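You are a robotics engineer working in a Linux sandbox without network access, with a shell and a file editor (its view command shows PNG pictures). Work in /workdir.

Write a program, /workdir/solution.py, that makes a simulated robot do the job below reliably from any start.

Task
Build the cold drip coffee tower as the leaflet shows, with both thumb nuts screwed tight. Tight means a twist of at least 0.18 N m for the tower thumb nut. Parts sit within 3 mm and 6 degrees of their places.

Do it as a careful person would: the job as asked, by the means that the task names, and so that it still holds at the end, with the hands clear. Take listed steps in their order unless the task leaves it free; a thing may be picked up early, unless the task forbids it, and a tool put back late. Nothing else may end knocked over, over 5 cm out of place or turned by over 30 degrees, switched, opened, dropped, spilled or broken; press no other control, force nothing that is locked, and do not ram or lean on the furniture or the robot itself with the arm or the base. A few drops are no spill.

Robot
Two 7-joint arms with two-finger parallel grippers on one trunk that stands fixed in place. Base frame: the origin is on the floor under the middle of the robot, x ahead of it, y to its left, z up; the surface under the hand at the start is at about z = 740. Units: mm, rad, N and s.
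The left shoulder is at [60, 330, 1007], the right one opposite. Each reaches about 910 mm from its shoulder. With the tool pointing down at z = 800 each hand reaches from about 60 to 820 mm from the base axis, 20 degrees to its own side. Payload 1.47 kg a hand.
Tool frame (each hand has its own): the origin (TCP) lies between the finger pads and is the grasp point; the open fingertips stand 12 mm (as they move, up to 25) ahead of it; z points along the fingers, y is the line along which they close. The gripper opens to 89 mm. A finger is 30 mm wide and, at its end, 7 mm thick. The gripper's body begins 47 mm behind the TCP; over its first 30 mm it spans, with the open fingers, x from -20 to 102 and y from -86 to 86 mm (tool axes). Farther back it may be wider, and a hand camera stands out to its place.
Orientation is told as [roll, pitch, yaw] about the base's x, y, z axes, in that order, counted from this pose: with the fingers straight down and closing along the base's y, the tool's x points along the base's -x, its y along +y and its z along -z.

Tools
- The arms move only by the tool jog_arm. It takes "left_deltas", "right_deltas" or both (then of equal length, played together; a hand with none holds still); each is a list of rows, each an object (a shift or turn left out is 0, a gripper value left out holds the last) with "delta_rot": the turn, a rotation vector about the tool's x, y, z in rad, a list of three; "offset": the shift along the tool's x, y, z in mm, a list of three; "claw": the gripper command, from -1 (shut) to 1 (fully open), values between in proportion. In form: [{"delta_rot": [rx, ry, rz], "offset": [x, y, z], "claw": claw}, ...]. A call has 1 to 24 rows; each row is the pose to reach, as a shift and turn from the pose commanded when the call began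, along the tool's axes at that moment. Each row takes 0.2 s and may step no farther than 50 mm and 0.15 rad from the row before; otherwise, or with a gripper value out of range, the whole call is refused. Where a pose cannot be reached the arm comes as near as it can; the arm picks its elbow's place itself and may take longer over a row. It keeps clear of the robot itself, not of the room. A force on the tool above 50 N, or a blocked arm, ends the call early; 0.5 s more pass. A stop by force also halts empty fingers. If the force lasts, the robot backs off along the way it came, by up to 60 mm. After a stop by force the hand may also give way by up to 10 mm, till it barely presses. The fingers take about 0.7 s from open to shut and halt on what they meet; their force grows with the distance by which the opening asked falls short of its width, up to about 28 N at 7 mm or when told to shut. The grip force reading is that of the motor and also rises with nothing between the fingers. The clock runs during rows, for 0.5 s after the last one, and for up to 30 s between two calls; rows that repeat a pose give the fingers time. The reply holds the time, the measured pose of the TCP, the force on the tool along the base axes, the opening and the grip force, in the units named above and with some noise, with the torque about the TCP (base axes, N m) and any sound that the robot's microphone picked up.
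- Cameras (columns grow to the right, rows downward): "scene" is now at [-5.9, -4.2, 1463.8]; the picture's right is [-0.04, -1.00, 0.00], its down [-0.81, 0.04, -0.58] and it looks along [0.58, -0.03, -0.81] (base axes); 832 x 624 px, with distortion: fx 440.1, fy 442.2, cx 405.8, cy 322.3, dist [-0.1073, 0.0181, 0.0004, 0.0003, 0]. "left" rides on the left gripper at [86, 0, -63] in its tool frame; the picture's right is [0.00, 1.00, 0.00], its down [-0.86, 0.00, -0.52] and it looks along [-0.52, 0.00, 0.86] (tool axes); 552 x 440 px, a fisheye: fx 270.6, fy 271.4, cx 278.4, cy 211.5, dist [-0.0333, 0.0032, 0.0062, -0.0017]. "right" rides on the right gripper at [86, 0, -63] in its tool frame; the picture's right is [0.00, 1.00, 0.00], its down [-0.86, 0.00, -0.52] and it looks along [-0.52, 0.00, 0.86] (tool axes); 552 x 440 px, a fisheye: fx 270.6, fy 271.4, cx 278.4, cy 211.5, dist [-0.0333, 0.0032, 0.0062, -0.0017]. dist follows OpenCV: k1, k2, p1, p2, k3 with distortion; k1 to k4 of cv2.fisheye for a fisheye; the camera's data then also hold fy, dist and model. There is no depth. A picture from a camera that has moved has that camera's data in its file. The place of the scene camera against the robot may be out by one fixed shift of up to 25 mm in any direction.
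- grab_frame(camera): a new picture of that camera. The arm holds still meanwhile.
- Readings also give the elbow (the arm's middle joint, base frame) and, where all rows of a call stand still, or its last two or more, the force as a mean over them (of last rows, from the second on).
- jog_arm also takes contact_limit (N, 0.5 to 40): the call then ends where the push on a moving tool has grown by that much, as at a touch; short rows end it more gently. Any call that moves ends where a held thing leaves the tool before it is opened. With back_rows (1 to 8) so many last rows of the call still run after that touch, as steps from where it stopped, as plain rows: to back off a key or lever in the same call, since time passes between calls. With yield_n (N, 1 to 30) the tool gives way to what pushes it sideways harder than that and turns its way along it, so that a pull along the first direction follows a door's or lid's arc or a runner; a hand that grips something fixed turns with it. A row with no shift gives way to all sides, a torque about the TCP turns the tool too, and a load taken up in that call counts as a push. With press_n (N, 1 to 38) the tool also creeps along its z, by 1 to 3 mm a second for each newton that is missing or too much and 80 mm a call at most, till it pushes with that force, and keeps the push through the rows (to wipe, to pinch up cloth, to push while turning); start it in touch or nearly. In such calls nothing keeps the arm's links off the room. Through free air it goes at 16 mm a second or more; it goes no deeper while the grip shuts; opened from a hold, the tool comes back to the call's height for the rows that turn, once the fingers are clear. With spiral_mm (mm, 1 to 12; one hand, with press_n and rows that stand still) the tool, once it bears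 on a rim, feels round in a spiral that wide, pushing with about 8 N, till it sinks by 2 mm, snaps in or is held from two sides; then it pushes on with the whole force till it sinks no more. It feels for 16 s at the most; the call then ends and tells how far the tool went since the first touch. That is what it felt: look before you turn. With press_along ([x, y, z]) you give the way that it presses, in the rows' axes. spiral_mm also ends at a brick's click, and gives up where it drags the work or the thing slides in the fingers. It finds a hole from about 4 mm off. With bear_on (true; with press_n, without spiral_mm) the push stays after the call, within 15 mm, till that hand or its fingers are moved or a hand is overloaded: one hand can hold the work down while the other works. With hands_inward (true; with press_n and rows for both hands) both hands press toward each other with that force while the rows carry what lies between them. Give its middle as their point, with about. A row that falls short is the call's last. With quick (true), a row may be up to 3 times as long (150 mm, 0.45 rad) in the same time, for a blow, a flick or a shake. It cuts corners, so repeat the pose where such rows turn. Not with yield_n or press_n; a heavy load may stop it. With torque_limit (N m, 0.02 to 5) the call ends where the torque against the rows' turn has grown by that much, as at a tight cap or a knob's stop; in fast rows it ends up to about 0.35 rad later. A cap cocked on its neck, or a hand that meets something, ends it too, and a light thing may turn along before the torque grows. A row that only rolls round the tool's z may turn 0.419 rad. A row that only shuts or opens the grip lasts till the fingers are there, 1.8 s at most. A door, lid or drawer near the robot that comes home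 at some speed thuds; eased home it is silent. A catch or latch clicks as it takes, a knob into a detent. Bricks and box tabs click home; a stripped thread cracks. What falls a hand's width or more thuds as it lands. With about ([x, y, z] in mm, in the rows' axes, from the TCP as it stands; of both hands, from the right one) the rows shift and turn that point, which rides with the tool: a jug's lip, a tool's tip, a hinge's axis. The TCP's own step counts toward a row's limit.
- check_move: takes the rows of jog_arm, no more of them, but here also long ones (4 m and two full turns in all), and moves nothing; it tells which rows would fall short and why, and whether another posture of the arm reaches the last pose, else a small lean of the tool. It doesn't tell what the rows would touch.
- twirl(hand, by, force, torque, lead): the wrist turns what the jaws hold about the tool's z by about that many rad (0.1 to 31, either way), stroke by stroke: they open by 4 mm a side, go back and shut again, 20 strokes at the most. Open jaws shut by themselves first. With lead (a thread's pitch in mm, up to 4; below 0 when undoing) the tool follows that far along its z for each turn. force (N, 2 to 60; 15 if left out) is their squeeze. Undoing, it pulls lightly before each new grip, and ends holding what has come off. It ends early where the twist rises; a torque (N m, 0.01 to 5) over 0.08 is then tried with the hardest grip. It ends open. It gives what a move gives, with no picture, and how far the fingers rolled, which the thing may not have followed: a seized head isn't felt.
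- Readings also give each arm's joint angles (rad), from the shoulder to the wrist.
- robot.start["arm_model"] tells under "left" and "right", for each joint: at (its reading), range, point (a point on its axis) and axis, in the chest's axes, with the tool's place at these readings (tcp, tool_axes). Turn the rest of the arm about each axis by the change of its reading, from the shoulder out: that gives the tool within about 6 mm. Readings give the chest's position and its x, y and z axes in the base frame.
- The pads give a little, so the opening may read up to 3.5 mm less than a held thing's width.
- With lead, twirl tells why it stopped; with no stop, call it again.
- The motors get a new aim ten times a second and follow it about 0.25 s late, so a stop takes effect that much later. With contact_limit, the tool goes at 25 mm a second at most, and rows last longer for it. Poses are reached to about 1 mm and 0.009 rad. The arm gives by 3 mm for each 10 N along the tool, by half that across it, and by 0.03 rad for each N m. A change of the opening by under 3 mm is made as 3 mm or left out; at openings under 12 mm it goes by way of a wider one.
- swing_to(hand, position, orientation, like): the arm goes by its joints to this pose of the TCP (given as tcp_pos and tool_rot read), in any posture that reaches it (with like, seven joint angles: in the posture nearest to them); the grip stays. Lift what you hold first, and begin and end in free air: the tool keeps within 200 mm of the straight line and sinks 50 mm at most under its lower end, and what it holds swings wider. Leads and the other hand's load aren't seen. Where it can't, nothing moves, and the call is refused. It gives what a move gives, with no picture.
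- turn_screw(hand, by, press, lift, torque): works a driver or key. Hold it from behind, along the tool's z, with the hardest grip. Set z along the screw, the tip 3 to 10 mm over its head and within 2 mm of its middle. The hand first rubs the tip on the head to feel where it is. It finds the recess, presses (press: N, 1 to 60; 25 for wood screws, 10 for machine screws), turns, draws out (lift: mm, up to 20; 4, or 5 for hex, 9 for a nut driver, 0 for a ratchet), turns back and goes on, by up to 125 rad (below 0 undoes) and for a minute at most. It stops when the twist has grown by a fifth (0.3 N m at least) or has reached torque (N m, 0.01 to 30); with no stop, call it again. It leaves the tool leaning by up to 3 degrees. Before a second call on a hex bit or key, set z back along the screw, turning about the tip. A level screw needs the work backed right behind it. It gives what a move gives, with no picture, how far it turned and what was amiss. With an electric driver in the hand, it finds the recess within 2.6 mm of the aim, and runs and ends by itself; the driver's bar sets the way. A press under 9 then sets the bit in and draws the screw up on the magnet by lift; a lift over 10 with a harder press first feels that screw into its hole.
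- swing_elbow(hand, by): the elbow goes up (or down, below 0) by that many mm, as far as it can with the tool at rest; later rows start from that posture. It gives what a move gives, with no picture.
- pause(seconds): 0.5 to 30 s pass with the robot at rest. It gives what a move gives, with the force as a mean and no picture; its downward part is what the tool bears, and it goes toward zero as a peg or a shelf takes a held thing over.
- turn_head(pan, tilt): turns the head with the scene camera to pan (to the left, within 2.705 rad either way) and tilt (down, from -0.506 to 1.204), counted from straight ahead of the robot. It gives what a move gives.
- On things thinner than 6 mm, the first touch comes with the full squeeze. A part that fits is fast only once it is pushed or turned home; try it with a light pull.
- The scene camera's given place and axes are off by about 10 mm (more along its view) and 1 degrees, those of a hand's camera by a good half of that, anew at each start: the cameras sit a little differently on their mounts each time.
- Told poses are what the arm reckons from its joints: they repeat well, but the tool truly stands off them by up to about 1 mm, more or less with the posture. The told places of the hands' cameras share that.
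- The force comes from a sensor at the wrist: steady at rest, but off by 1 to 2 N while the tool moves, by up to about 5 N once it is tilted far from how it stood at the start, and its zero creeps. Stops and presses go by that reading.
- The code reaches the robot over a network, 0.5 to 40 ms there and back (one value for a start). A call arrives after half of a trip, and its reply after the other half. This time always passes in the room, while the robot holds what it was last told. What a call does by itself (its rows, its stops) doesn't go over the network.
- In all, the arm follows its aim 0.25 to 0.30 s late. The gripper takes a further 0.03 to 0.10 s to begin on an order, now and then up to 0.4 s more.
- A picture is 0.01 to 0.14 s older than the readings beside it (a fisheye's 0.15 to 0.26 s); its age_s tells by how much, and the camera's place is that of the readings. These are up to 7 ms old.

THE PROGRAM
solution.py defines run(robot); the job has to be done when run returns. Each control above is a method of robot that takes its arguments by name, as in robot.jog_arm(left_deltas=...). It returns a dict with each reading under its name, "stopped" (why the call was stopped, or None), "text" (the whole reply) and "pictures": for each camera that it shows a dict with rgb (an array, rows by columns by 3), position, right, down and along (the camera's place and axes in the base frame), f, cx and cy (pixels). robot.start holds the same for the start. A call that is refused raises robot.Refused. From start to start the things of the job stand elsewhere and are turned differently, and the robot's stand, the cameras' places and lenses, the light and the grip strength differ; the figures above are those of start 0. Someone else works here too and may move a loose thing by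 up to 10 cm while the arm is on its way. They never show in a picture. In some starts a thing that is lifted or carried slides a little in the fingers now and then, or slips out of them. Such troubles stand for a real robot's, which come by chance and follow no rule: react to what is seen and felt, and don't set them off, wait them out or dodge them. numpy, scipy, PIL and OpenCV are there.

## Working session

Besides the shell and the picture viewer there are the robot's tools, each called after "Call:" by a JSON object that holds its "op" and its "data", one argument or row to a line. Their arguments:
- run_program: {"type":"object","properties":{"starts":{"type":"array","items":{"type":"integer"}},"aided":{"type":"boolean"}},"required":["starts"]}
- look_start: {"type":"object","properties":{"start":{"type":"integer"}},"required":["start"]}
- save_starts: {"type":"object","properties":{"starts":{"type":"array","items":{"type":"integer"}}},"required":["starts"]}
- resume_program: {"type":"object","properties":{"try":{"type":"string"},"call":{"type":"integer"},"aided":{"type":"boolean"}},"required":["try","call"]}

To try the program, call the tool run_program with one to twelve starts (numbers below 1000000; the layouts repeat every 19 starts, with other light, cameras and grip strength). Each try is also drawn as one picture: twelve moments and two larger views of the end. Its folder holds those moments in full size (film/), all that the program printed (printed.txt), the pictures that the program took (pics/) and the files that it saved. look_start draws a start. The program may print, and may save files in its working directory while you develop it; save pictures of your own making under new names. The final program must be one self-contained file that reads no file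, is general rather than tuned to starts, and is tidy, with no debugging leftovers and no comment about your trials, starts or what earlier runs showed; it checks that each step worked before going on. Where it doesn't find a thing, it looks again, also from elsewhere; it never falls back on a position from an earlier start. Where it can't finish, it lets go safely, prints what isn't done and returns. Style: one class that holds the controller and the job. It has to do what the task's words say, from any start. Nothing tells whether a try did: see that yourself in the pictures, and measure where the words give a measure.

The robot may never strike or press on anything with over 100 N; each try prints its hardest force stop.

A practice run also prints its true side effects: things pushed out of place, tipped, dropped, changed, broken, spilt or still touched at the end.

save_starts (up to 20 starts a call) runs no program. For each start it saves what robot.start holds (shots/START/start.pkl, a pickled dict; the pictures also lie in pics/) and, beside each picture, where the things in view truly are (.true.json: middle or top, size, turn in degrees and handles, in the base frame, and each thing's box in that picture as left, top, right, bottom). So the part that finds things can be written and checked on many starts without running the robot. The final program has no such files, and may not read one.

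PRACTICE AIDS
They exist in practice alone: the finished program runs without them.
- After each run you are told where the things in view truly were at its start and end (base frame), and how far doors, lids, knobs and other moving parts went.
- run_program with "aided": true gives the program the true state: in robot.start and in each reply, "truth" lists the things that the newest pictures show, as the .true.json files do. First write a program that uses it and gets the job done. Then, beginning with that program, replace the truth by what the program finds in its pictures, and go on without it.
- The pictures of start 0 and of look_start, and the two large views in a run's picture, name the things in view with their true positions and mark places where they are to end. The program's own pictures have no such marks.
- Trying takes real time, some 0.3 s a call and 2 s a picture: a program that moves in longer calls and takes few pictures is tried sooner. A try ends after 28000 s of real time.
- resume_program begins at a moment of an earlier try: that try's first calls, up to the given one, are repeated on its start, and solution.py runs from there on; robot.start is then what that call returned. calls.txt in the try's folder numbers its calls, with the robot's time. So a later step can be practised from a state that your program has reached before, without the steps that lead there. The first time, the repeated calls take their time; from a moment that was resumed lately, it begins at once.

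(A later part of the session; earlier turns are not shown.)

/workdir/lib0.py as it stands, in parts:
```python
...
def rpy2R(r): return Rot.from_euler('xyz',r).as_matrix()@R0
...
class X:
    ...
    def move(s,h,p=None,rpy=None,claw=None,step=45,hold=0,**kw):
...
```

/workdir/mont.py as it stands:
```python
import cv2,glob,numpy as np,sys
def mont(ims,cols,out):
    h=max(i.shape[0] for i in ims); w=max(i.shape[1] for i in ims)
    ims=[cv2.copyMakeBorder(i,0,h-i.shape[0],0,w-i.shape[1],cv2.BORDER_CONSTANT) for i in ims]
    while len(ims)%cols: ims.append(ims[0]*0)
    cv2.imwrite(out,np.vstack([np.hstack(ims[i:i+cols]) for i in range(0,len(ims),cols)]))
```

View /tmp/a.png

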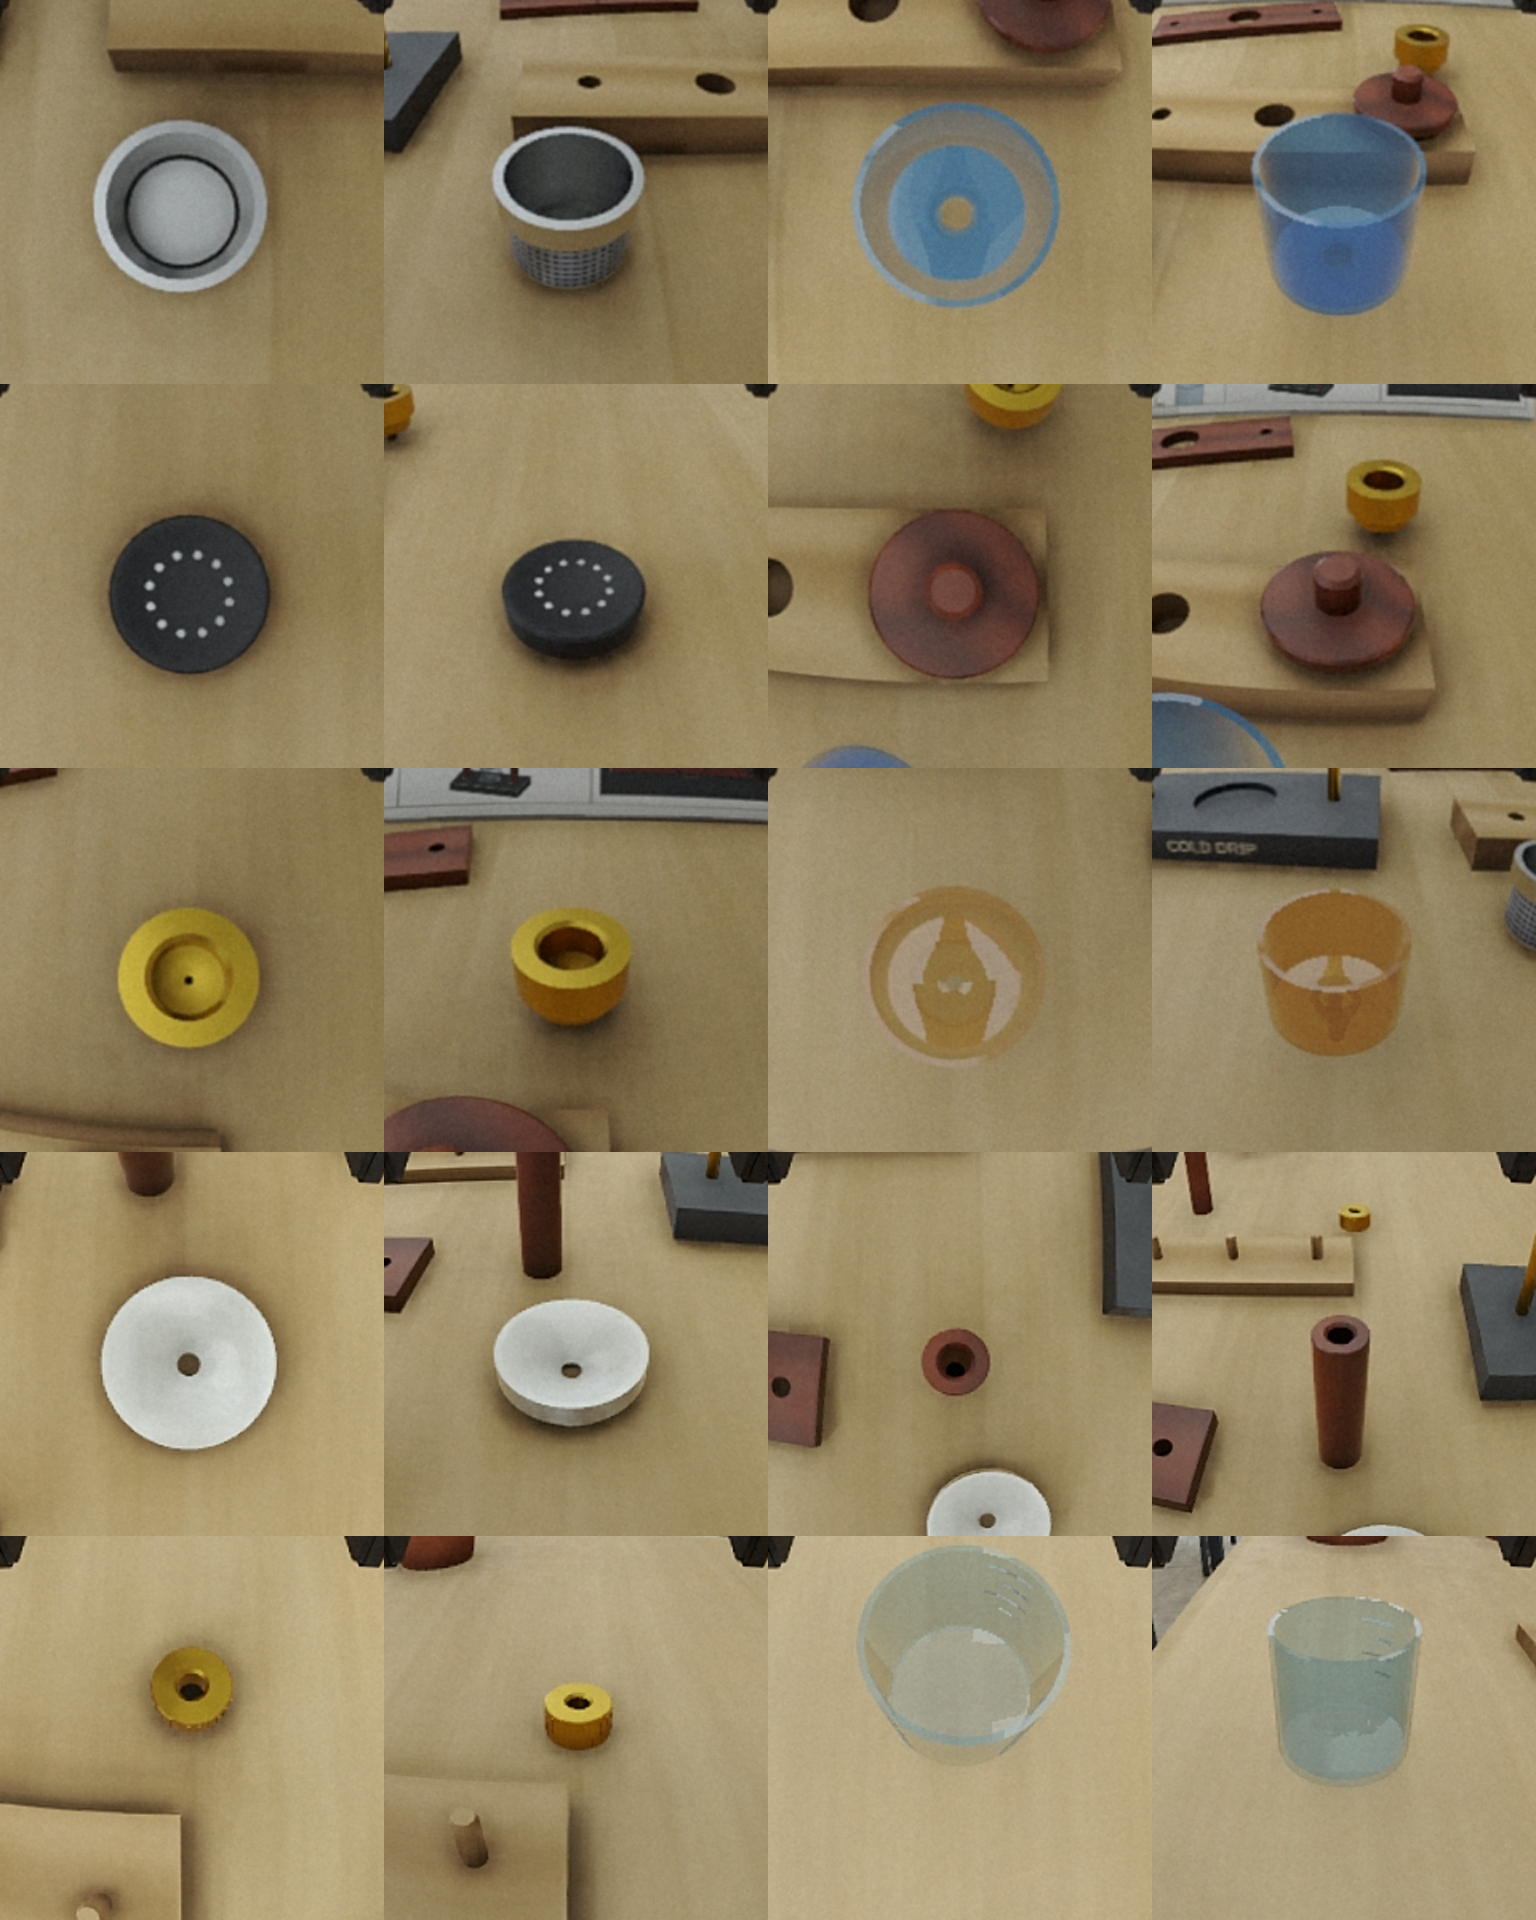

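```bash
cd /workdir
cat > kin.py <<'E'
def rodrigues(axis, ang):
    """Rotation matrices about one unit axis for an array of angles."""
    K=np.array([[0,-axis[2],axis[1]],[axis[2],0,-axis[0]],[-axis[1],axis[0],0]])
    a=np.asarray(ang)[...,None,None]
    return np.eye(3)+np.sin(a)*K+(1-np.cos(a))*(K@K)
class Arm:
    def __init__(s,m,chest):
        s.at=np.array(m['at']); s.lo,s.hi=np.array(m['range']).T
        s.pt=np.array(m['point'])+chest; s.ax=np.array(m['axis']); s.ax/=np.linalg.norm(s.ax,axis=1)[:,None]
        s.tcp=np.array(m['tcp'])+chest; s.R=Rot.from_matrix(np.array(m['tool_axes']).T).as_matrix()
    def fk(s,q):
        q=np.atleast_2d(q); n=len(q)
        R=np.tile(np.eye(3),(n,1,1)); t=np.zeros((n,3)); P=[];A=[]
        for j in range(7):
            P.append(R@s.pt[j]+t); A.append(R@s.ax[j])
            R=R@rodrigues(s.ax[j],q[:,j]-s.at[j]); t=P[-1]-R@s.pt[j]
        return R@s.tcp+t,R@s.R,np.stack(P,1),np.stack(A,1)
    def ik(s,p,Rt,q0,it=40):
        q=np.array(np.broadcast_to(q0,(len(p),7)),float)
        for i in range(it):
            x,R,P,A=s.fk(q)
            e=np.hstack([(p-x)/300,Rot.from_matrix(Rt@R.transpose(0,2,1)).as_rotvec()])
            J=np.concatenate([np.cross(A,x[:,None]-P)/300,A],2).transpose(0,2,1)
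            Ji=J.transpose(0,2,1)@np.linalg.inv(J@J.transpose(0,2,1)+1e-3*np.eye(6))
            z=np.zeros_like(q)
            if i<it-8: z[:,2]=-0.5*q[:,2]; z[:,4]=-0.1*q[:,4]
            d=(Ji@(e-(J@z[...,None])[...,0])[...,None])[...,0]+z
            d*=np.minimum(1,0.4/np.maximum(np.abs(d).max(1),1e-9))[:,None]
            q+=d
            q[:,6]=(q[:,6]+np.pi)%(2*np.pi)-np.pi
            q[:,:6]=np.clip(q[:,:6],s.lo[:6]+0.05,s.hi[:6]-0.05)
        x,R,_,_=s.fk(q)
        return q,np.linalg.norm(p-x,axis=1)+300*Rot.from_matrix(Rt@R.transpose(0,2,1)).magnitude()
E
cat > t1.py <<'E'
exec(open('lib0.py').read()); exec(open('kin.py').read())
np.set_printoptions(precision=2,suppress=True,linewidth=200)
for st in (0,7,14,15):
  d=pickle.load(open(f'shots/{st}/start.pkl','rb'))
  print(st,d['left_joint angles'],d['right_joint angles'],d['left_tcp_pos'],d['right_tcp_pos'],d['left_tool_rot'],d['right_tool_rot'],d['chest position'])
  if st: continue
  for h in('left','right'):
    a=Arm(d['arm_model'][h],np.array(d['chest position']))
    x,R,P,A=a.fk(np.zeros(7)); print(h,x,R[0].T,P[0],A[0],sep='\n')
    print(a.fk([[0.5,0.5,0,1.5,0,1.0,0]])[:2])
E
python3 t1.py
```

```text
0 [0.684, -0.291, -0.258, 2.14, -0.079, 1.283, -2.684] [1.381, -0.593, -0.803, 2.129, -0.417, 1.461, -2.421] [426.7, 179.5, 1033.1] [411.3, -212.1, 1056.2] [0.002, -0.002, -0.002] [0.0, 0.0, 0.0] [0.0, 0.0, 1006.9]
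left
[[ -40.87  329.91 1889.06]]
[[-1. -0.  0.]
 [ 0. -1. -0.]
 [ 0. -0.  1.]]
[[  60.    330.   1006.9 ]
 [  60.    330.   1006.9 ]
 [  59.98  330.02 1299.92]
 [ 112.53  330.02 1299.84]
 [  35.03  330.   1642.34]
 [  35.03  330.   1642.34]
 [ -40.93  329.95 1739.36]]
[[ 0.  0. -1.]
 [-0.  1.  0.]
 [-0.  0. -1.]
 [-0.  1. -0.]
 [-0.  0. -1.]
 [-0.  1.  0.]
 [-0.  0. -1.]]
(array([[621.79,  23.04, 933.2 ]]), array([[[ 0.87, -0.48,  0.12],
        [-0.47, -0.88, -0.07],
        [ 0.14, -0.  , -0.99]]]))
right
[[ -40.86 -330.02 1889.17]]
[[-1. -0.  0.]
 [ 0. -1. -0.]
 [ 0. -0.  1.]]
[[  60.   -330.   1006.9 ]
 [  60.   -330.   1006.9 ]
 [  60.03 -329.97 1299.9 ]
 [ 112.56 -329.98 1299.87]
 [  35.05 -330.   1642.38]
 [  35.05 -330.   1642.38]
 [ -40.93 -329.99 1739.37]]
[[ 0.  0.  1.]
 [ 0.  1.  0.]
 [ 0. -0.  1.]
 [ 0.  1.  0.]
 [ 0. -0.  1.]
 [-0.  1.  0.]
 [ 0. -0.  1.]]
(array([[621.89, -23.06, 933.15]]), array([[[ 0.87,  0.48,  0.12],
        [ 0.47, -0.88,  0.07],
        [ 0.14, -0.  , -0.99]]]))
7 [-0.78, -0.281, 0.316, 2.175, 0.094, 1.236, 2.637] [0.597, 0.216, 0.15, 1.665, -0.035, 1.262, -2.388] [423.2, 493.9, 1015.6] [461.8, 30.6, 1005.3] [-0.002, 0.0, 0.002] [0.0, 0.0, 0.0] [-0.1, -0.0, 1007.0]
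14 [-1.772, -0.325, 0.569, 1.998, 0.175, 1.422, 1.888] [0.34, 0.244, 0.36, 1.484, -0.089, 1.428, -2.438] [244.0, 685.8, 1076.6] [495.7, -2.8, 1060.2] [0.0, 0.0, 0.0] [-0.002, -0.002, -0.002] [0.0, -0.0, 1007.0]
15 [-1.456, -0.365, 1.012, 2.018, 0.318, 1.335, 2.592] [0.529, -0.07, 0.002, 2.021, 0.0, 1.19, -2.611] [470.8, 449.3, 1035.6] [451.9, -99.5, 1000.7] [0.0, 0.0, 0.002] [0.0, 0.0, 0.002] [-0.1, 0.1, 1007.1]
```

```bash
cd /workdir; cat >> lib0.py <<'E'
    def arms(s):
        s.A={h:Arm(s.r.start['arm_model'][h],np.array(s.r.start['chest position'])) for h in('left','right')}
    def solve(s,h,p,R):
        a=s.A[h]; az=np.arctan2(p[1]-a.pt[0][1],p[0]-a.pt[0][0])*a.ax[0][2]
        q,e=a.ik(np.array([p],float),R[None],[az,0.3,0,1.7,0,1.1,0])
        return q[0],e[0]
    def swing(s,h,p,rpy):
        q,e=s.solve(h,p,rpy2R(rpy))
        s.last=s.r.swing_to(hand=h,position=list(map(float,p)),orientation=list(map(float,rpy)),like=list(map(float,q)))
        print('swing',h,np.round(p),q.round(2),round(e,1),'->',s.last[h+'_joint angles'],s.last[h+'_tcp_pos'],s.last['stopped'],s.last['t'])
        s.P[h]=np.array(p,float); s.R[h]=rpy2R(rpy)
def campose(target,az,el,dist):
    rpy=[0,-(np.pi/2-el-0.545),az]; R=rpy2R(rpy)
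    return np.array(target)-R@np.array([-0.518,0,0.855])*dist-R@np.array([86,0,-63.]),rpy
E
cat > e1.py <<'E'
def run(robot):
    x=X(robot); x.arms()
    x.swing('left',[450,170,1060],[0,0,-2.0])
    p,rpy=campose([450,170,1130],1.0,0,260)
    x.swing('right',p,rpy)
    for yaw in (1.0-np.pi/2-np.pi,1.0-np.pi/2,1.0-np.pi):
        x.swing('left',[450,170,1060],[0,0,yaw])
        for c in (1,0.25,-0.5,-1):
            x.move('left',claw=c,hold=4); print(yaw,c,x.last['left_grip_width'])
            robot.grab_frame(camera='right')
            if yaw==1.0-np.pi: robot.grab_frame(camera='left')
        x.move('left',claw=1,hold=4)
E
cat lib0.py kin.py e1.py > solution.py
```

```text
(no output)
```

Call:
{"op": "run_program", "data": {
  "starts": [0]
}}

```text
start 0: the program ran to its end; ended at 51 s after 36 calls; force stops 0; side effects: none; picture: runs/004_start0/film.png
truly, at the start (base frame, mm): drip tower base middle [509.0, -47.0, 842.0], turned -96.0 degrees; coffee beaker middle [523.0, 457.0, 767.0], turned 58.0 degrees; beaker funnel middle [371.0, 109.0, 747.0], turned 177.0 degrees; amber filter cup middle [351.0, -115.0, 761.0], turned -4.0 degrees; mesh basket middle [400.0, -218.0, 758.0], turned 19.0 degrees; spreader lid middle [419.0, -505.0, 748.0], turned 18.0 degrees; brass drip nozzle middle [564.0, -383.0, 756.0], turned -107.0 degrees; blue water flask middle [398.0, -326.0, 771.0], turned 105.0 degrees; wooden flask lid middle [482.0, -361.0, 775.0], turned -90.0 degrees; tower post middle [443.0, 124.0, 777.0], turned -5.0 degrees; tower post middle [307.0, 191.0, 777.0], turned -175.0 degrees; tower post middle [692.0, 254.0, 777.0], turned 36.0 degrees; tower post middle [432.0, 235.0, 787.0], turned 7.0 degrees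; tower plate middle [437.0, 270.0, 745.0], turned -94.0 degrees; tower plate middle [658.0, -241.0, 745.0], turned -81.0 degrees; tower thumb nut middle [661.0, 111.0, 747.0], turned -5.0 degrees
truly, at the end (base frame, mm): drip tower base middle [509.0, -47.0, 842.0], turned -96.0 degrees; coffee beaker middle [523.0, 457.0, 767.0], turned 58.0 degrees; beaker funnel middle [371.0, 109.0, 747.0], turned 177.0 degrees; amber filter cup middle [351.0, -115.0, 761.0], turned -4.0 degrees; mesh basket middle [400.0, -218.0, 758.0], turned 19.0 degrees; spreader lid middle [419.0, -505.0, 748.0], turned 18.0 degrees; brass drip nozzle middle [564.0, -383.0, 756.0], turned -107.0 degrees; blue water flask middle [398.0, -326.0, 771.0], turned 105.0 degrees; wooden flask lid middle [482.0, -361.0, 775.0], turned -90.0 degrees; tower post middle [443.0, 124.0, 777.0], turned -5.0 degrees; tower post middle [307.0, 191.0, 777.0], turned -175.0 degrees; tower post middle [692.0, 254.0, 777.0], turned 36.0 degrees; tower post middle [432.0, 235.0, 787.0], turned 7.0 degrees; tower plate middle [437.0, 270.0, 745.0], turned -94.0 degrees; tower plate middle [658.0, -241.0, 745.0], turned -81.0 degrees; tower thumb nut middle [661.0, 111.0, 747.0], turned -5.0 degrees
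swing left [ 450  170 1060] [ 0.39 -0.2  -0.    1.98  0.    1.35  1.53] 0.0 -> [0.312, -0.197, 0.068, 1.984, 0.016, 1.354, 1.52] [449.8, 170.3, 1059.7] None 5.5
swing right [ 363.   34. 1171.] [ 0.96 -0.61 -0.07  2.52  0.28  0.22  2.78] 0.0 -> [0.918, -0.607, -0.028, 2.51, 0.368, 0.234, 2.712] [363.1, 34.2, 1170.8] None 12.1
swing left [ 450  170 1060] [ 0.39 -0.2   0.    1.98  0.    1.35 -0.18] 0.0 -> [0.438, -0.194, -0.044, 1.981, -0.007, 1.358, -0.18] [450.0, 170.0, 1059.8] None 14.8
-3.7123889803846897 1 88.9
-3.7123889803846897 0.25 56.1
-3.7123889803846897 -0.5 22.0
-3.7123889803846897 -1 0.0
swing left [ 450  170 1060] [ 0.39 -0.2  -0.    1.98  0.    1.35  2.96] 0.0 -> [0.403, -0.197, -0.014, 1.984, -0.007, 1.354, 2.964] [450.0, 171.0, 1060.2] None 28.8
-0.5707963267948966 1 88.9
-0.5707963267948966 0.25 56.1
-0.5707963267948966 -0.5 22.0
-0.5707963267948966 -1 0.0
swing left [ 450  170 1060] [ 0.39 -0.2  -0.    1.98  0.    1.35  1.39] 0.0 -> [0.429, -0.199, -0.033, 1.984, -0.01, 1.354, 1.4] [449.7, 169.7, 1060.5] None 41.0
-2.141592653589793 1 88.9
-2.141592653589793 0.25 55.7
-2.141592653589793 -0.5 21.6
-2.141592653589793 -1 0.0
```

```bash
cd /workdir; cat > cam0.py <<'E'
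import json,numpy as np,cv2
def load(f):
    c=json.load(open(f[:-4]+'.json')); c['bgr']=cv2.imread(f); return c
def proj(c,P):
    M=np.array([c['right'],c['down'],c['along']]); X=(np.asarray(P,float)-c['position'])@M.T
    k=c['dist']
    if c['model']=='fisheye':
        r=np.hypot(X[...,0],X[...,1]); th=np.arctan2(r,X[...,2]); t2=th*th
        s=th*(1+t2*(k[0]+t2*(k[1]+t2*(k[2]+t2*k[3]))))/np.maximum(r,1e-9)
        u,v=X[...,0]*s,X[...,1]*s
    else:
        a,b=X[...,0]/X[...,2],X[...,1]/X[...,2]; r2=a*a+b*b; s=1+r2*(k[0]+r2*(k[1]+r2*k[4]))
        u=a*s+2*k[2]*a*b+k[3]*(r2+2*a*a); v=b*s+k[2]*(r2+2*b*b)+2*k[3]*a*b
    return np.stack([c['f']*u+c['cx'],c['fy']*v+c['cy']],-1)
def plane(c,o,ex,ey,xr,yr,sc=3,grid=10,gamma=1.0,lab=20):
    xs=np.arange(xr[0],xr[1],1/sc); ys=np.arange(yr[1],yr[0],-1/sc)
    P=np.array(o)+xs[None,:,None]*np.array(ex)+ys[:,None,None]*np.array(ey)
    uv=proj(c,P).astype(np.float32); im=cv2.remap(c['bgr'],uv[...,0],uv[...,1],cv2.INTER_CUBIC)
    im=(255*(im/255.)**gamma).astype(np.uint8); ov=im.copy()
    if grid:
      for g in range(-400,400,grid):
        X=int(round((g-xr[0])*sc)); Y=int(round((yr[1]-g)*sc))
        cv2.line(ov,(X,0),(X,9999),(0,0,255) if g%50==0 else (0,255,0),1); cv2.line(ov,(0,Y),(9999,Y),(0,0,255) if g%50==0 else (0,255,0),1)
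      im=cv2.addWeighted(im,0.75,ov,0.25,0)
      for g in range(-400,400,lab):
        X=int(round((g-xr[0])*sc)); Y=int(round((yr[1]-g)*sc))
        cv2.putText(im,str(g),(X-8,10),0,0.35,(255,0,255)); cv2.putText(im,str(g),(0,Y+3),0,0.35,(255,0,255))
    return im
E
python3 -c "
from mont import *; from cam0 import *
f=sorted(glob.glob('runs/004_start0/pics/*right.png'))[1:]
e=[np.sin(1),-np.cos(1),0]
ims=[plane(load(f[i]),[450,170,1060],e,[0,0,1],(-115,115),(-40,200),sc=3,gamma=0.7) for i in (0,5,8,9)]
mont(ims,2,'/tmp/a.png')"
```

```text
(no output)
```

View /tmp/a.png

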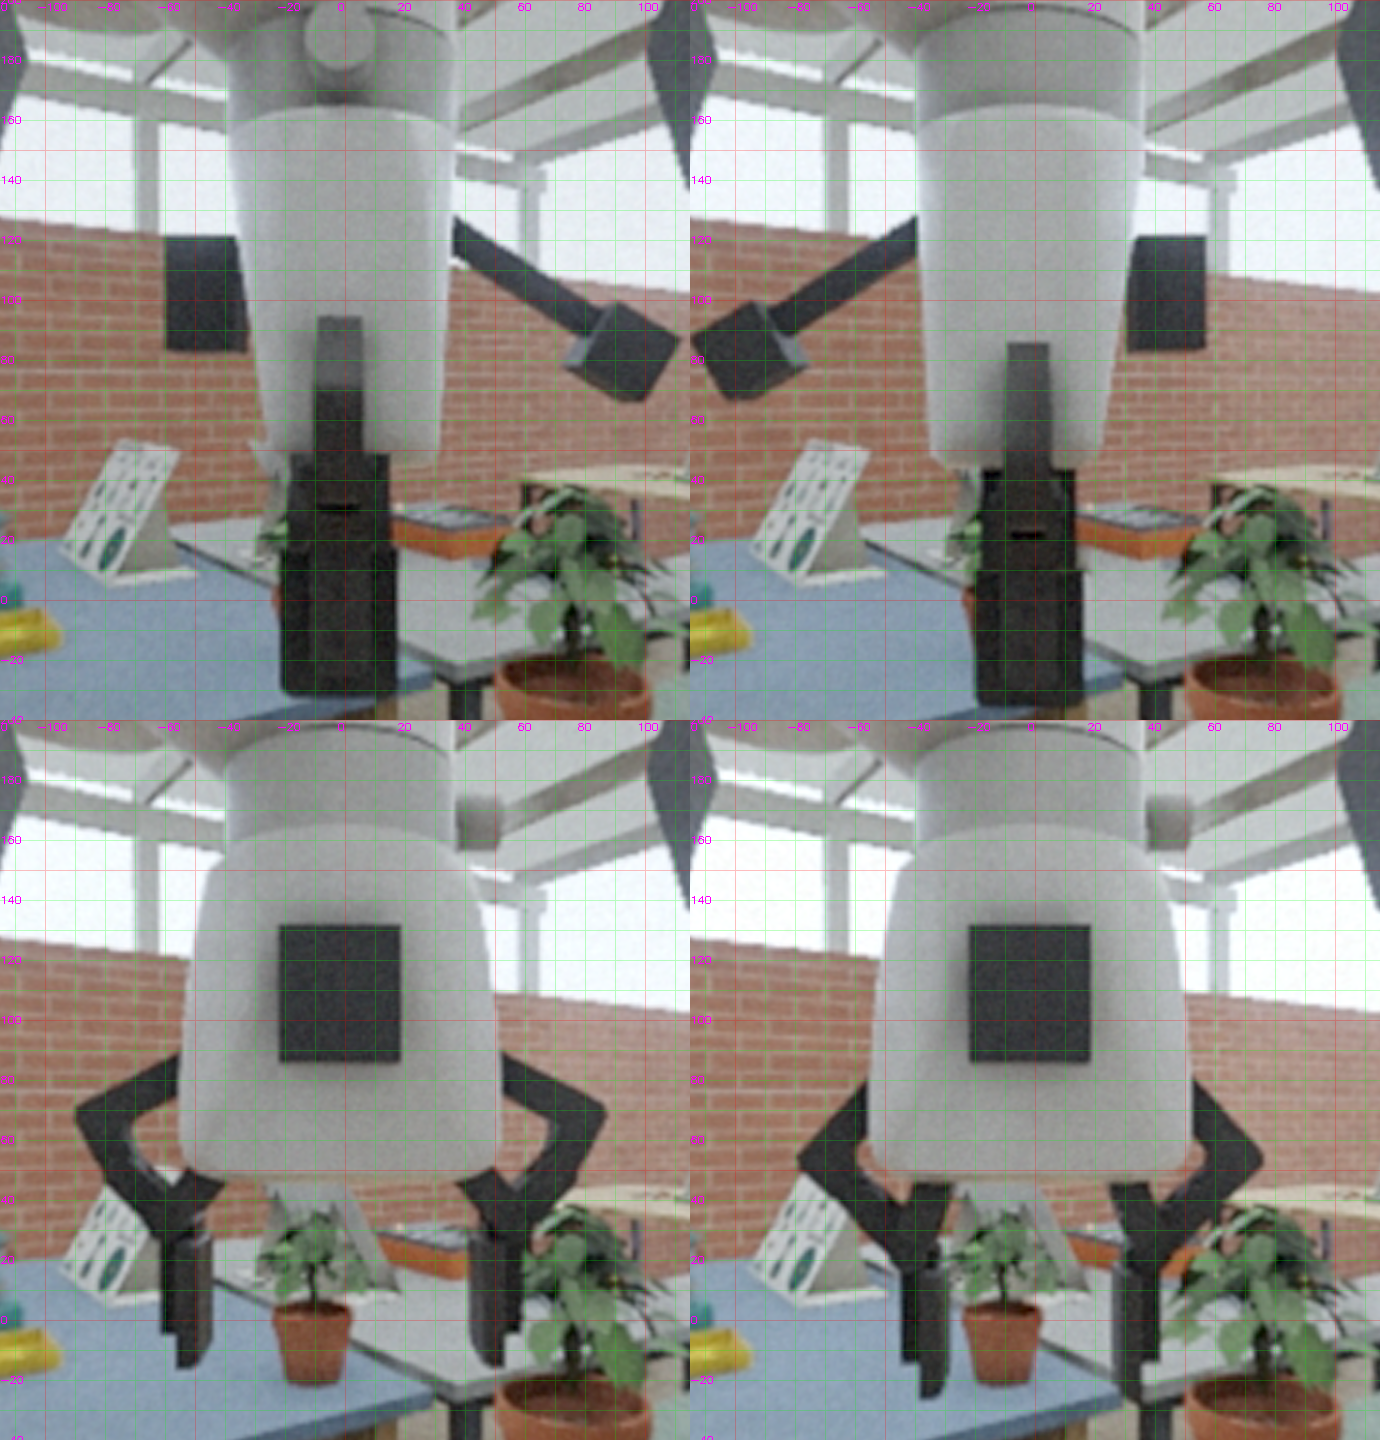

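```bash
cd /workdir
cat > e1.py <<'E'
def tip(w): return 12+np.sqrt(55**2-(w/2-8.1)**2)-41.2
def run(robot):
    x=X(robot); x.arms()
    for h,o,sg,L in (('right','left',-1,[('basket',[400,-218],777,48,12,1.57),('flask',[398,-326],802,54,20,3.14),('spr',[419,-505],756,48,9,3.14),('lid',[482,-361],789,16,10,3.14),('noz',[564,-383],773,38,12,3.14),('cup',[351,-115],782,48,15,3.14)]),
                     ('left','right',1,[('fun',[371,109],755,54,9,3.14),('nut',[661,111],754,26,11,3.14),('beak',[523,457],795,54,20,3.14)])):
        S=np.array([400,150*sg,1040.])
        x.swing(h,[400,300*sg,1040],[0,0,3.14])
        p,rpy=campose(S+[0,0,-40],1.0*sg,-0.0,150)
        x.swing(o,p,rpy)
        for n,xy,top,w,d,yaw in L:
            z=top-d+tip(w); c=(w+16)/44.5-1
            x.swing(h,xy+[900],[0,0,yaw]); x.move(h,claw=c,hold=2); x.move(h,xy+[z+20]); x.move(h,xy+[z],step=10)
            f0=robot.pause(seconds=1)[h+'_contact_force']
            x.move(h,claw=-1,hold=3); print(n,'width',x.last[h+'_grip_width'],x.last[h+'_gripper_force'],x.last[h+'_contact_force'])
            x.move(h,xy+[900]); f1=robot.pause(seconds=1)[h+'_contact_force']; print('  weight',f0,f1)
            x.swing(h,S,[0,0,sg*1.0+np.pi])
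            robot.grab_frame(camera=o); robot.grab_frame(camera=h)
            x.move(h,S+[0,0,60]); robot.grab_frame(camera=o)
            x.swing(h,xy+[900],[0,0,yaw]); x.move(h,xy+[z+10]); x.move(h,xy+[z],step=5); x.move(h,claw=c,hold=3); x.move(h,xy+[900])
E
cat lib0.py kin.py e1.py > solution.py
```

```text
(no output)
```

Call:
{"op": "run_program", "data": {
  "starts": [0],
  "aided": true
}}

```text
start 0: the program crashed; ended at 123 s after 93 calls; force stops 0; side effects: none; picture: runs/005_start0/film.png
truly, at the start (base frame, mm): drip tower base middle [509.0, -47.0, 842.0], turned -96.0 degrees; coffee beaker middle [523.0, 457.0, 767.0], turned 58.0 degrees; beaker funnel middle [371.0, 109.0, 747.0], turned 177.0 degrees; amber filter cup middle [351.0, -115.0, 761.0], turned -4.0 degrees; mesh basket middle [400.0, -218.0, 758.0], turned 19.0 degrees; spreader lid middle [419.0, -505.0, 748.0], turned 18.0 degrees; brass drip nozzle middle [564.0, -383.0, 756.0], turned -107.0 degrees; blue water flask middle [398.0, -326.0, 771.0], turned 105.0 degrees; wooden flask lid middle [482.0, -361.0, 775.0], turned -90.0 degrees; tower post middle [443.0, 124.0, 777.0], turned -5.0 degrees; tower post middle [307.0, 191.0, 777.0], turned -175.0 degrees; tower post middle [692.0, 254.0, 777.0], turned 36.0 degrees; tower post middle [432.0, 235.0, 787.0], turned 7.0 degrees; tower plate middle [437.0, 270.0, 745.0], turned -94.0 degrees; tower plate middle [658.0, -241.0, 745.0], turned -81.0 degrees; tower thumb nut middle [661.0, 111.0, 747.0], turned -5.0 degrees
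truly, at the end (base frame, mm): drip tower base middle [509.0, -47.0, 842.0], turned -96.0 degrees; beaker funnel middle [371.0, 109.0, 747.0], turned 177.0 degrees; amber filter cup middle [351.0, -115.0, 761.0], turned -4.0 degrees; mesh basket middle [400.0, -217.0, 758.0], turned 19.0 degrees; spreader lid middle [420.0, -505.0, 748.0], turned 18.0 degrees; brass drip nozzle middle [564.0, -383.0, 756.0], turned -106.0 degrees; blue water flask middle [399.0, -326.0, 771.0], turned 105.0 degrees; wooden flask lid middle [482.0, -361.0, 775.0], turned -90.0 degrees; tower post middle [443.0, 124.0, 777.0], turned -5.0 degrees; tower post middle [307.0, 191.0, 777.0], turned -175.0 degrees; tower post middle [432.0, 235.0, 787.0], turned 7.0 degrees; tower plate middle [437.0, 270.0, 745.0], turned -94.0 degrees; tower plate middle [658.0, -241.0, 745.0], turned -81.0 degrees; tower thumb nut middle [370.0, 264.0, 747.0], turned 94.0 degrees; drilled wooden block middle [483.0, -293.0, 751.0], turned -90.0 degrees; leaflet middle [816.0, -330.0, 873.0], turned -91.0 degrees
 [0.1, 0.0, 0.0]
  weight [0.3, 0.1, 0.0] [0.3, -0.3, -0.4]
swing right [ 400. -150. 1040.] [ 0.49 -0.32 -0.    2.15 -0.    1.31  1.49] 0.0 -> [0.457, -0.319, 0.028, 2.155, 0.005, 1.307, 1.482] [399.7, -150.0, 1040.1] None 68.0
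swing right [ 419 -505  900] [-0.45 -0.15  0.    2.4  -0.    0.88 -0.45] 0.0 -> [-0.456, -0.145, 0.0, 2.405, 0.002, 0.881, -0.454] [418.7, -505.8, 899.9] None 72.1
swing right [ 482 -361  900] [-0.07 -0.07  0.    2.32 -0.    0.89 -0.07] 0.0 -> [-0.258, -0.07, 0.182, 2.323, 0.017, 0.885, -0.084] [481.9, -361.9, 900.2] None 79.1
lid width 16.1 28.0 [-0.6, -0.1, 0.0]
  weight [-0.3, 0.2, -0.2] [-0.2, -0.2, -0.6]
swing right [ 400. -150. 1040.] [ 0.49 -0.32 -0.    2.15 -0.    1.31  1.49] 0.0 -> [0.463, -0.318, 0.019, 2.152, 0.009, 1.309, 1.48] [400.2, -150.3, 1040.2] None 91.8
swing right [ 482 -361  900] [-0.07 -0.07  0.    2.32 -0.    0.89 -0.07] 0.0 -> [-0.01, -0.07, -0.065, 2.327, -0.003, 0.88, -0.068] [482.0, -361.3, 899.7] None 95.5
swing right [ 564 -383  900] [-0.1   0.19  0.    2.   -0.    0.95 -0.1 ] 0.0 -> [-0.031, 0.197, -0.079, 1.998, 0.021, 0.949, -0.117] [564.2, -383.5, 899.7] None 101.3
noz width 36.7 27.3 [0.4, 0.1, -0.6]
  weight [0.3, -0.1, -0.3] [0.2, 0.2, -1.4]
swing right [ 400. -150. 1040.] [ 0.49 -0.32 -0.    2.15 -0.    1.31  1.49] 0.0 -> [0.463, -0.319, 0.021, 2.155, 0.007, 1.306, 1.484] [400.0, -150.2, 1039.4] None 113.8
swing right [ 564 -383  900] [-0.1   0.19  0.    2.   -0.    0.95 -0.1 ] 0.0 -> [-0.091, 0.194, -0.016, 2.002, 0.005, 0.948, -0.106] [563.5, -383.4, 899.7] None 117.5
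Traceback (most recent call last):
  File "solution.py", line 88, in run
    x.swing(h,xy+[900],[0,0,yaw]); x.move(h,claw=c,hold=2); x.move(h,xy+[z+20]); x.move(h,xy+[z],step=10)
    ~~~~~~~^^^^^^^^^^^^^^^^^^^^^^
  File "solution.py", line 38, in swing
    s.last=s.r.swing_to(hand=h,position=list(map(float,p)),orientation=list(map(float,rpy)),like=list(map(float,q)))
           ~~~~~~~~~~~~^^^^^^^^^^^^^^^^^^^^^^^^^^^^^^^^^^^^^^^^^^^^^^^^^^^^^^^^^^^^^^^^^^^^^^^^^^^^^^^^^^^^^^^^^^^^^
Refused: it found no way there; nothing moved
```

```bash
cd /workdir; grep -E "width|weight" runs/005_start0/printed.txt; python3 -c "
from mont import *; from cam0 import *
f=sorted(glob.glob('runs/005_start0/pics/*left.png'))[1:]
e=[np.sin(-1),-np.cos(-1),0]
ims=[plane(load(f[i]),[400,-150,1040+60*(i%2)],e,[0,0,1],(-35,35),(-75,15),sc=5,gamma=0.7,grid=5,lab=10) for i in list(range(0,len(f),2))+list(range(1,len(f),2))]
mont(ims,5,'/tmp/a.png')"
sed -i "s/(('right','left',-1,\[('basket.*('cup'/(('right','left',-1,[('cup'/; s/            x.swing(h,xy+\[900\],\[0,0,yaw\]); x.move(h,claw=c,hold=2)/            x.swing(o,[350,-450*sg,1050],[0,0,3.14]); x.swing(h,xy+[900],[0,0,yaw]); x.move(h,claw=c,hold=2)/; s/^            robot.grab_frame(camera=o); robot.grab_frame(camera=h)/            x.swing(o,p,rpy); robot.grab_frame(camera=o); robot.grab_frame(camera=h)/; s/^            x.swing(h,xy+\[900\],\[0,0,yaw\]); x.move(h,xy+\[z+10\])/            x.swing(o,[350,-450*sg,1050],[0,0,3.14]); x.swing(h,xy+[900],[0,0,yaw]); x.move(h,xy+[z+10])/; s/^        x.swing(o,p,rpy)//; s/('nut',\[661,111\]/('nut',[370,264]/; s/S=np.array(\[400,150\*sg,1040.\])/S=np.array([400,150*sg,1080.])/" e1.py; cat lib0.py kin.py e1.py > solution.py
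```

```text
basket width 48.0 27.8 [-0.2, 0.1, -0.4]
  weight [-0.2, -0.1, -0.3] [-0.1, -0.1, -1.1]
flask width 53.7 27.7 [-0.4, 0.0, 2.7]
  weight [0.3, -0.1, -0.1] [0.0, 0.1, -0.5]
spr width 47.5 28.3 [0.1, 0.0, 0.0]
  weight [0.3, 0.1, 0.0] [0.3, -0.3, -0.4]
lid width 16.1 28.0 [-0.6, -0.1, 0.0]
  weight [-0.3, 0.2, -0.2] [-0.2, -0.2, -0.6]
noz width 36.7 27.3 [0.4, 0.1, -0.6]
  weight [0.3, -0.1, -0.3] [0.2, 0.2, -1.4]
```

View /tmp/a.png

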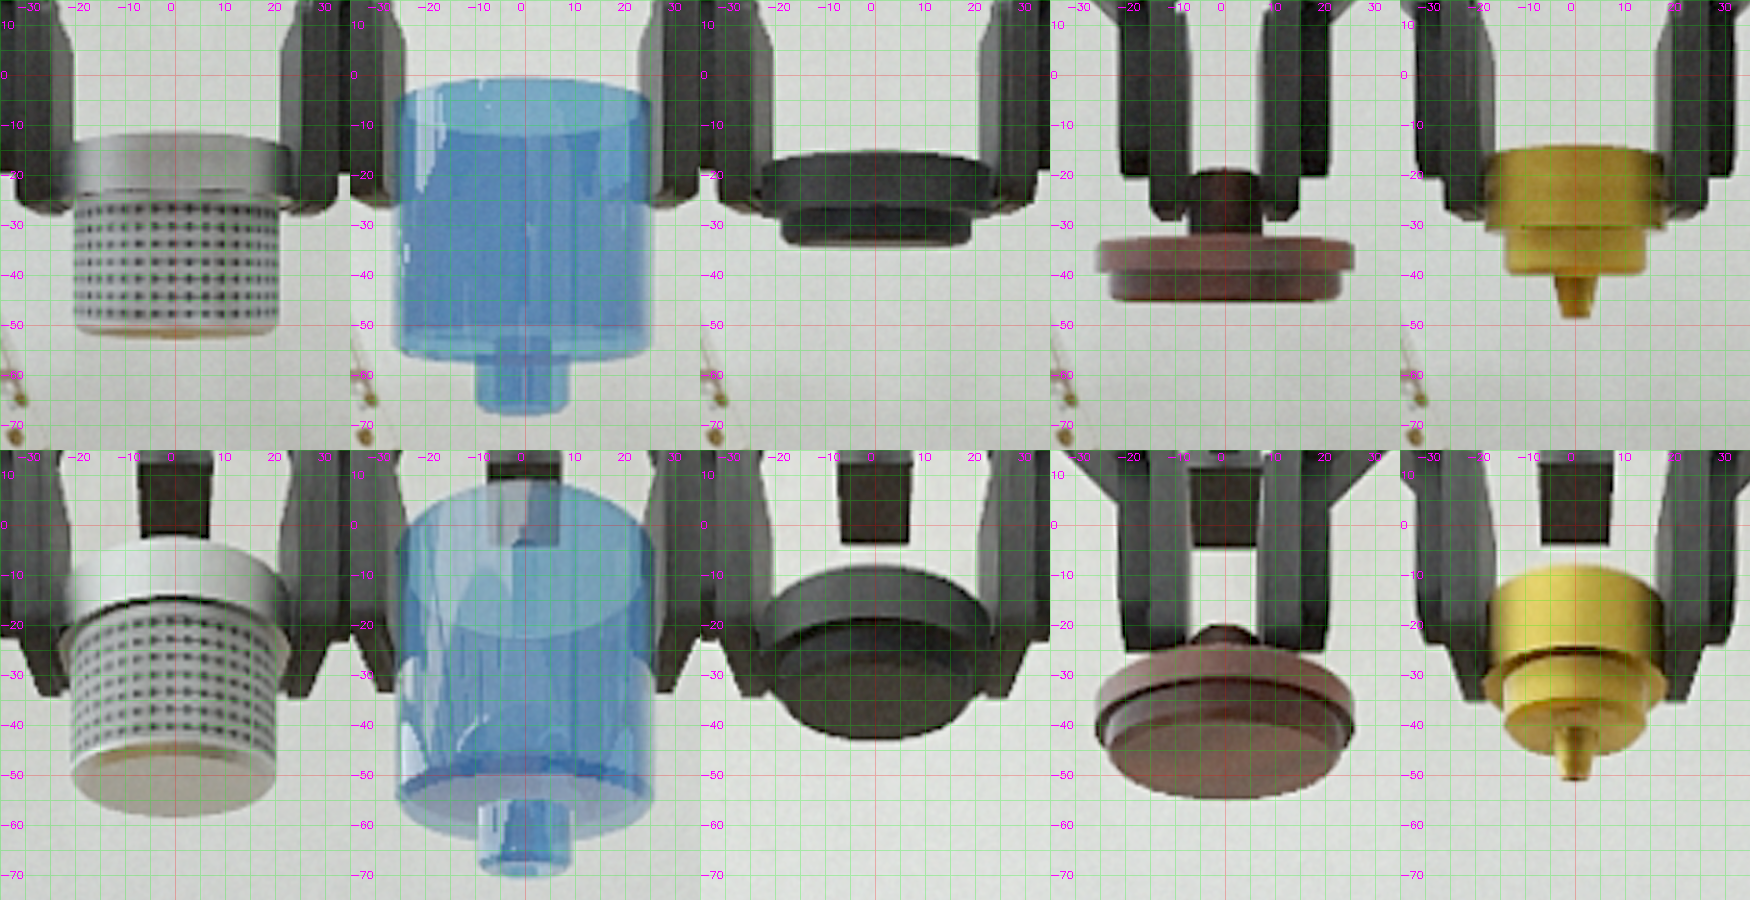

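Call:
{"op": "run_program", "data": {
  "starts": [0],
  "aided": true
}}

```text
start 0: the program ran to its end; ended at 131 s after 86 calls; force stops 0; side effects: none; picture: runs/006_start0/film.png
truly, at the start (base frame, mm): drip tower base middle [509.0, -47.0, 842.0], turned -96.0 degrees; coffee beaker middle [523.0, 457.0, 767.0], turned 58.0 degrees; beaker funnel middle [371.0, 109.0, 747.0], turned 177.0 degrees; amber filter cup middle [351.0, -115.0, 761.0], turned -4.0 degrees; mesh basket middle [400.0, -218.0, 758.0], turned 19.0 degrees; spreader lid middle [419.0, -505.0, 748.0], turned 18.0 degrees; brass drip nozzle middle [564.0, -383.0, 756.0], turned -107.0 degrees; blue water flask middle [398.0, -326.0, 771.0], turned 105.0 degrees; wooden flask lid middle [482.0, -361.0, 775.0], turned -90.0 degrees; tower post middle [443.0, 124.0, 777.0], turned -5.0 degrees; tower post middle [307.0, 191.0, 777.0], turned -175.0 degrees; tower post middle [692.0, 254.0, 777.0], turned 36.0 degrees; tower post middle [432.0, 235.0, 787.0], turned 7.0 degrees; tower plate middle [437.0, 270.0, 745.0], turned -94.0 degrees; tower plate middle [658.0, -241.0, 745.0], turned -81.0 degrees; tower thumb nut middle [661.0, 111.0, 747.0], turned -5.0 degrees
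truly, at the end (base frame, mm): drip tower base middle [509.0, -47.0, 842.0], turned -96.0 degrees; coffee beaker middle [524.0, 458.0, 767.0], turned 58.0 degrees; beaker funnel middle [372.0, 110.0, 747.0], turned 177.0 degrees; amber filter cup middle [351.0, -115.0, 761.0], turned -4.0 degrees; mesh basket middle [400.0, -218.0, 758.0], turned 19.0 degrees; spreader lid middle [419.0, -505.0, 748.0], turned 18.0 degrees; brass drip nozzle middle [564.0, -383.0, 756.0], turned -107.0 degrees; blue water flask middle [398.0, -326.0, 771.0], turned 105.0 degrees; wooden flask lid middle [482.0, -361.0, 775.0], turned -90.0 degrees; tower post middle [443.0, 124.0, 777.0], turned -5.0 degrees; tower post middle [307.0, 191.0, 777.0], turned -175.0 degrees; tower post middle [692.0, 254.0, 777.0], turned 36.0 degrees; tower post middle [432.0, 235.0, 787.0], turned 7.0 degrees; tower plate middle [437.0, 270.0, 745.0], turned -94.0 degrees; tower plate middle [658.0, -241.0, 745.0], turned -81.0 degrees; tower thumb nut middle [661.0, 111.0, 747.0], turned -5.0 degrees
2, 107.2, 1080.8] None 56.1
swing right [ 350 -450 1050] [-0.39 -0.57  0.    2.32 -0.    1.39 -0.39] 0.0 -> [-0.389, -0.572, -0.005, 2.323, 0.0, 1.388, -0.387] [349.2, -450.0, 1050.2] None 61.3
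swing left [371 109 900] [ 0.62 -0.2  -0.    2.46  0.    0.88  0.62] 0.0 -> [0.609, -0.206, 0.009, 2.466, 0.005, 0.88, 0.613] [371.1, 108.6, 900.1] None 63.1
swing right [ 350 -450 1050] [-0.39 -0.57  0.    2.32 -0.    1.39 -0.39] 0.0 -> [-0.387, -0.571, -0.005, 2.323, 0.0, 1.386, -0.386] [349.6, -449.6, 1050.0] None 68.8
swing left [370 264 900] [ 0.21 -0.44 -0.    2.67  0.    0.91  0.21] 0.0 -> [0.199, -0.443, 0.005, 2.669, 0.009, 0.915, 0.199] [370.2, 264.8, 900.3] None 70.1
nut width 26.0 27.6 [0.1, 0.5, -0.1]
  weight [0.0, 0.3, -0.1] [-0.1, -0.1, -1.0]
swing left [ 400.  150. 1080.] [ 0.49 -0.32 -0.    2.04  0.    1.42  1.49] 0.0 -> [0.503, -0.314, -0.012, 2.035, -0.003, 1.426, 1.492] [399.5, 150.2, 1079.7] None 81.7
swing right [ 372.  107. 1081.] [ 1.21 -0.27 -0.17  2.51  0.42 -0.14  2.71] 0.0 -> [1.203, -0.265, -0.147, 2.501, 0.538, -0.145, 2.609] [372.5, 106.6, 1080.2] None 85.9
swing right [ 350 -450 1050] [-0.39 -0.57  0.    2.32 -0.    1.39 -0.39] 0.0 -> [-0.393, -0.571, -0.002, 2.321, 0.0, 1.388, -0.389] [349.3, -450.1, 1050.3] None 91.2
swing left [370 264 900] [ 0.21 -0.44 -0.    2.67  0.    0.91  0.21] 0.0 -> [0.208, -0.443, 0.002, 2.67, 0.003, 0.913, 0.206] [369.6, 264.1, 899.6] None 93.4
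swing right [ 350 -450 1050] [-0.39 -0.57  0.    2.32 -0.    1.39 -0.39] 0.0 -> [-0.391, -0.572, -0.002, 2.323, 0.0, 1.386, -0.387] [349.5, -449.7, 1050.3] None 99.1
swing left [523 457 900] [-0.27  0.11  0.    2.11 -0.    0.92 -0.27] 0.0 -> [-0.178, 0.112, -0.091, 2.108, 0.014, 0.923, -0.276] [523.3, 456.0, 900.1] None 101.3
beak width 53.2 27.7 [-0.4, 0.4, -0.4]
  weight [-0.3, 0.1, -0.5] [-0.2, -0.3, -0.9]
swing left [ 400.  150. 1080.] [ 0.49 -0.32 -0.    2.04  0.    1.42  1.49] 0.0 -> [0.506, -0.318, -0.016, 2.039, -0.007, 1.421, 1.491] [400.1, 150.2, 1080.0] None 114.2
swing right [ 372.  107. 1081.] [ 1.21 -0.27 -0.17  2.51  0.42 -0.14  2.71] 0.0 -> [1.187, -0.271, -0.154, 2.512, 0.428, -0.14, 2.707] [372.3, 106.3, 1080.3] None 118.4
swing right [ 350 -450 1050] [-0.39 -0.57  0.    2.32 -0.    1.39 -0.39] 0.0 -> [-0.387, -0.567, -0.005, 2.32, -0.002, 1.391, -0.393] [349.8, -449.9, 1049.6] None 123.8
swing left [523 457 900] [-0.27  0.11  0.    2.11 -0.    0.92 -0.27] 0.0 -> [-0.237, 0.112, -0.035, 2.108, 0.01, 0.92, -0.281] [523.4, 457.8, 899.8] None 126.5
```

```bash
cd /workdir; grep -E "width|weight" runs/006_start0/printed.txt; python3 -c "
from mont import *; from cam0 import *
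f=sorted(glob.glob('runs/006_start0/pics/*.png'))[3:]
ims=[]
for k in (0,2):
  for i in range(4):
    sg=-1 if i==0 else 1
    e=[np.sin(sg),-np.cos(sg),0]
    ims.append(plane(load(f[3*i+k]),[400,150*sg,1080+30*k],e,[0,0,1],(-35,35),(-75,15),sc=5,gamma=0.7,grid=5,lab=10))
mont(ims,4,'/tmp/a.png')
g=sorted(glob.glob('runs/005_start0/pics/*right.png'))[1:]+f[1::3]
mont([cv2.rotate(cv2.imread(x),cv2.ROTATE_180) for x in g],3,'/tmp/b.png')"

```

```text
cup width 48.0 27.8 [-0.1, -0.4, 0.3]
  weight [-0.1, -0.3, 0.4] [-0.5, -0.1, -0.9]
fun width 53.9 27.8 [0.1, 0.1, -0.2]
  weight [0.0, 0.0, -0.3] [-0.1, -0.1, -0.9]
nut width 26.0 27.6 [0.1, 0.5, -0.1]
  weight [0.0, 0.3, -0.1] [-0.1, -0.1, -1.0]
beak width 53.2 27.7 [-0.4, 0.4, -0.4]
  weight [-0.3, 0.1, -0.5] [-0.2, -0.3, -0.9]
```

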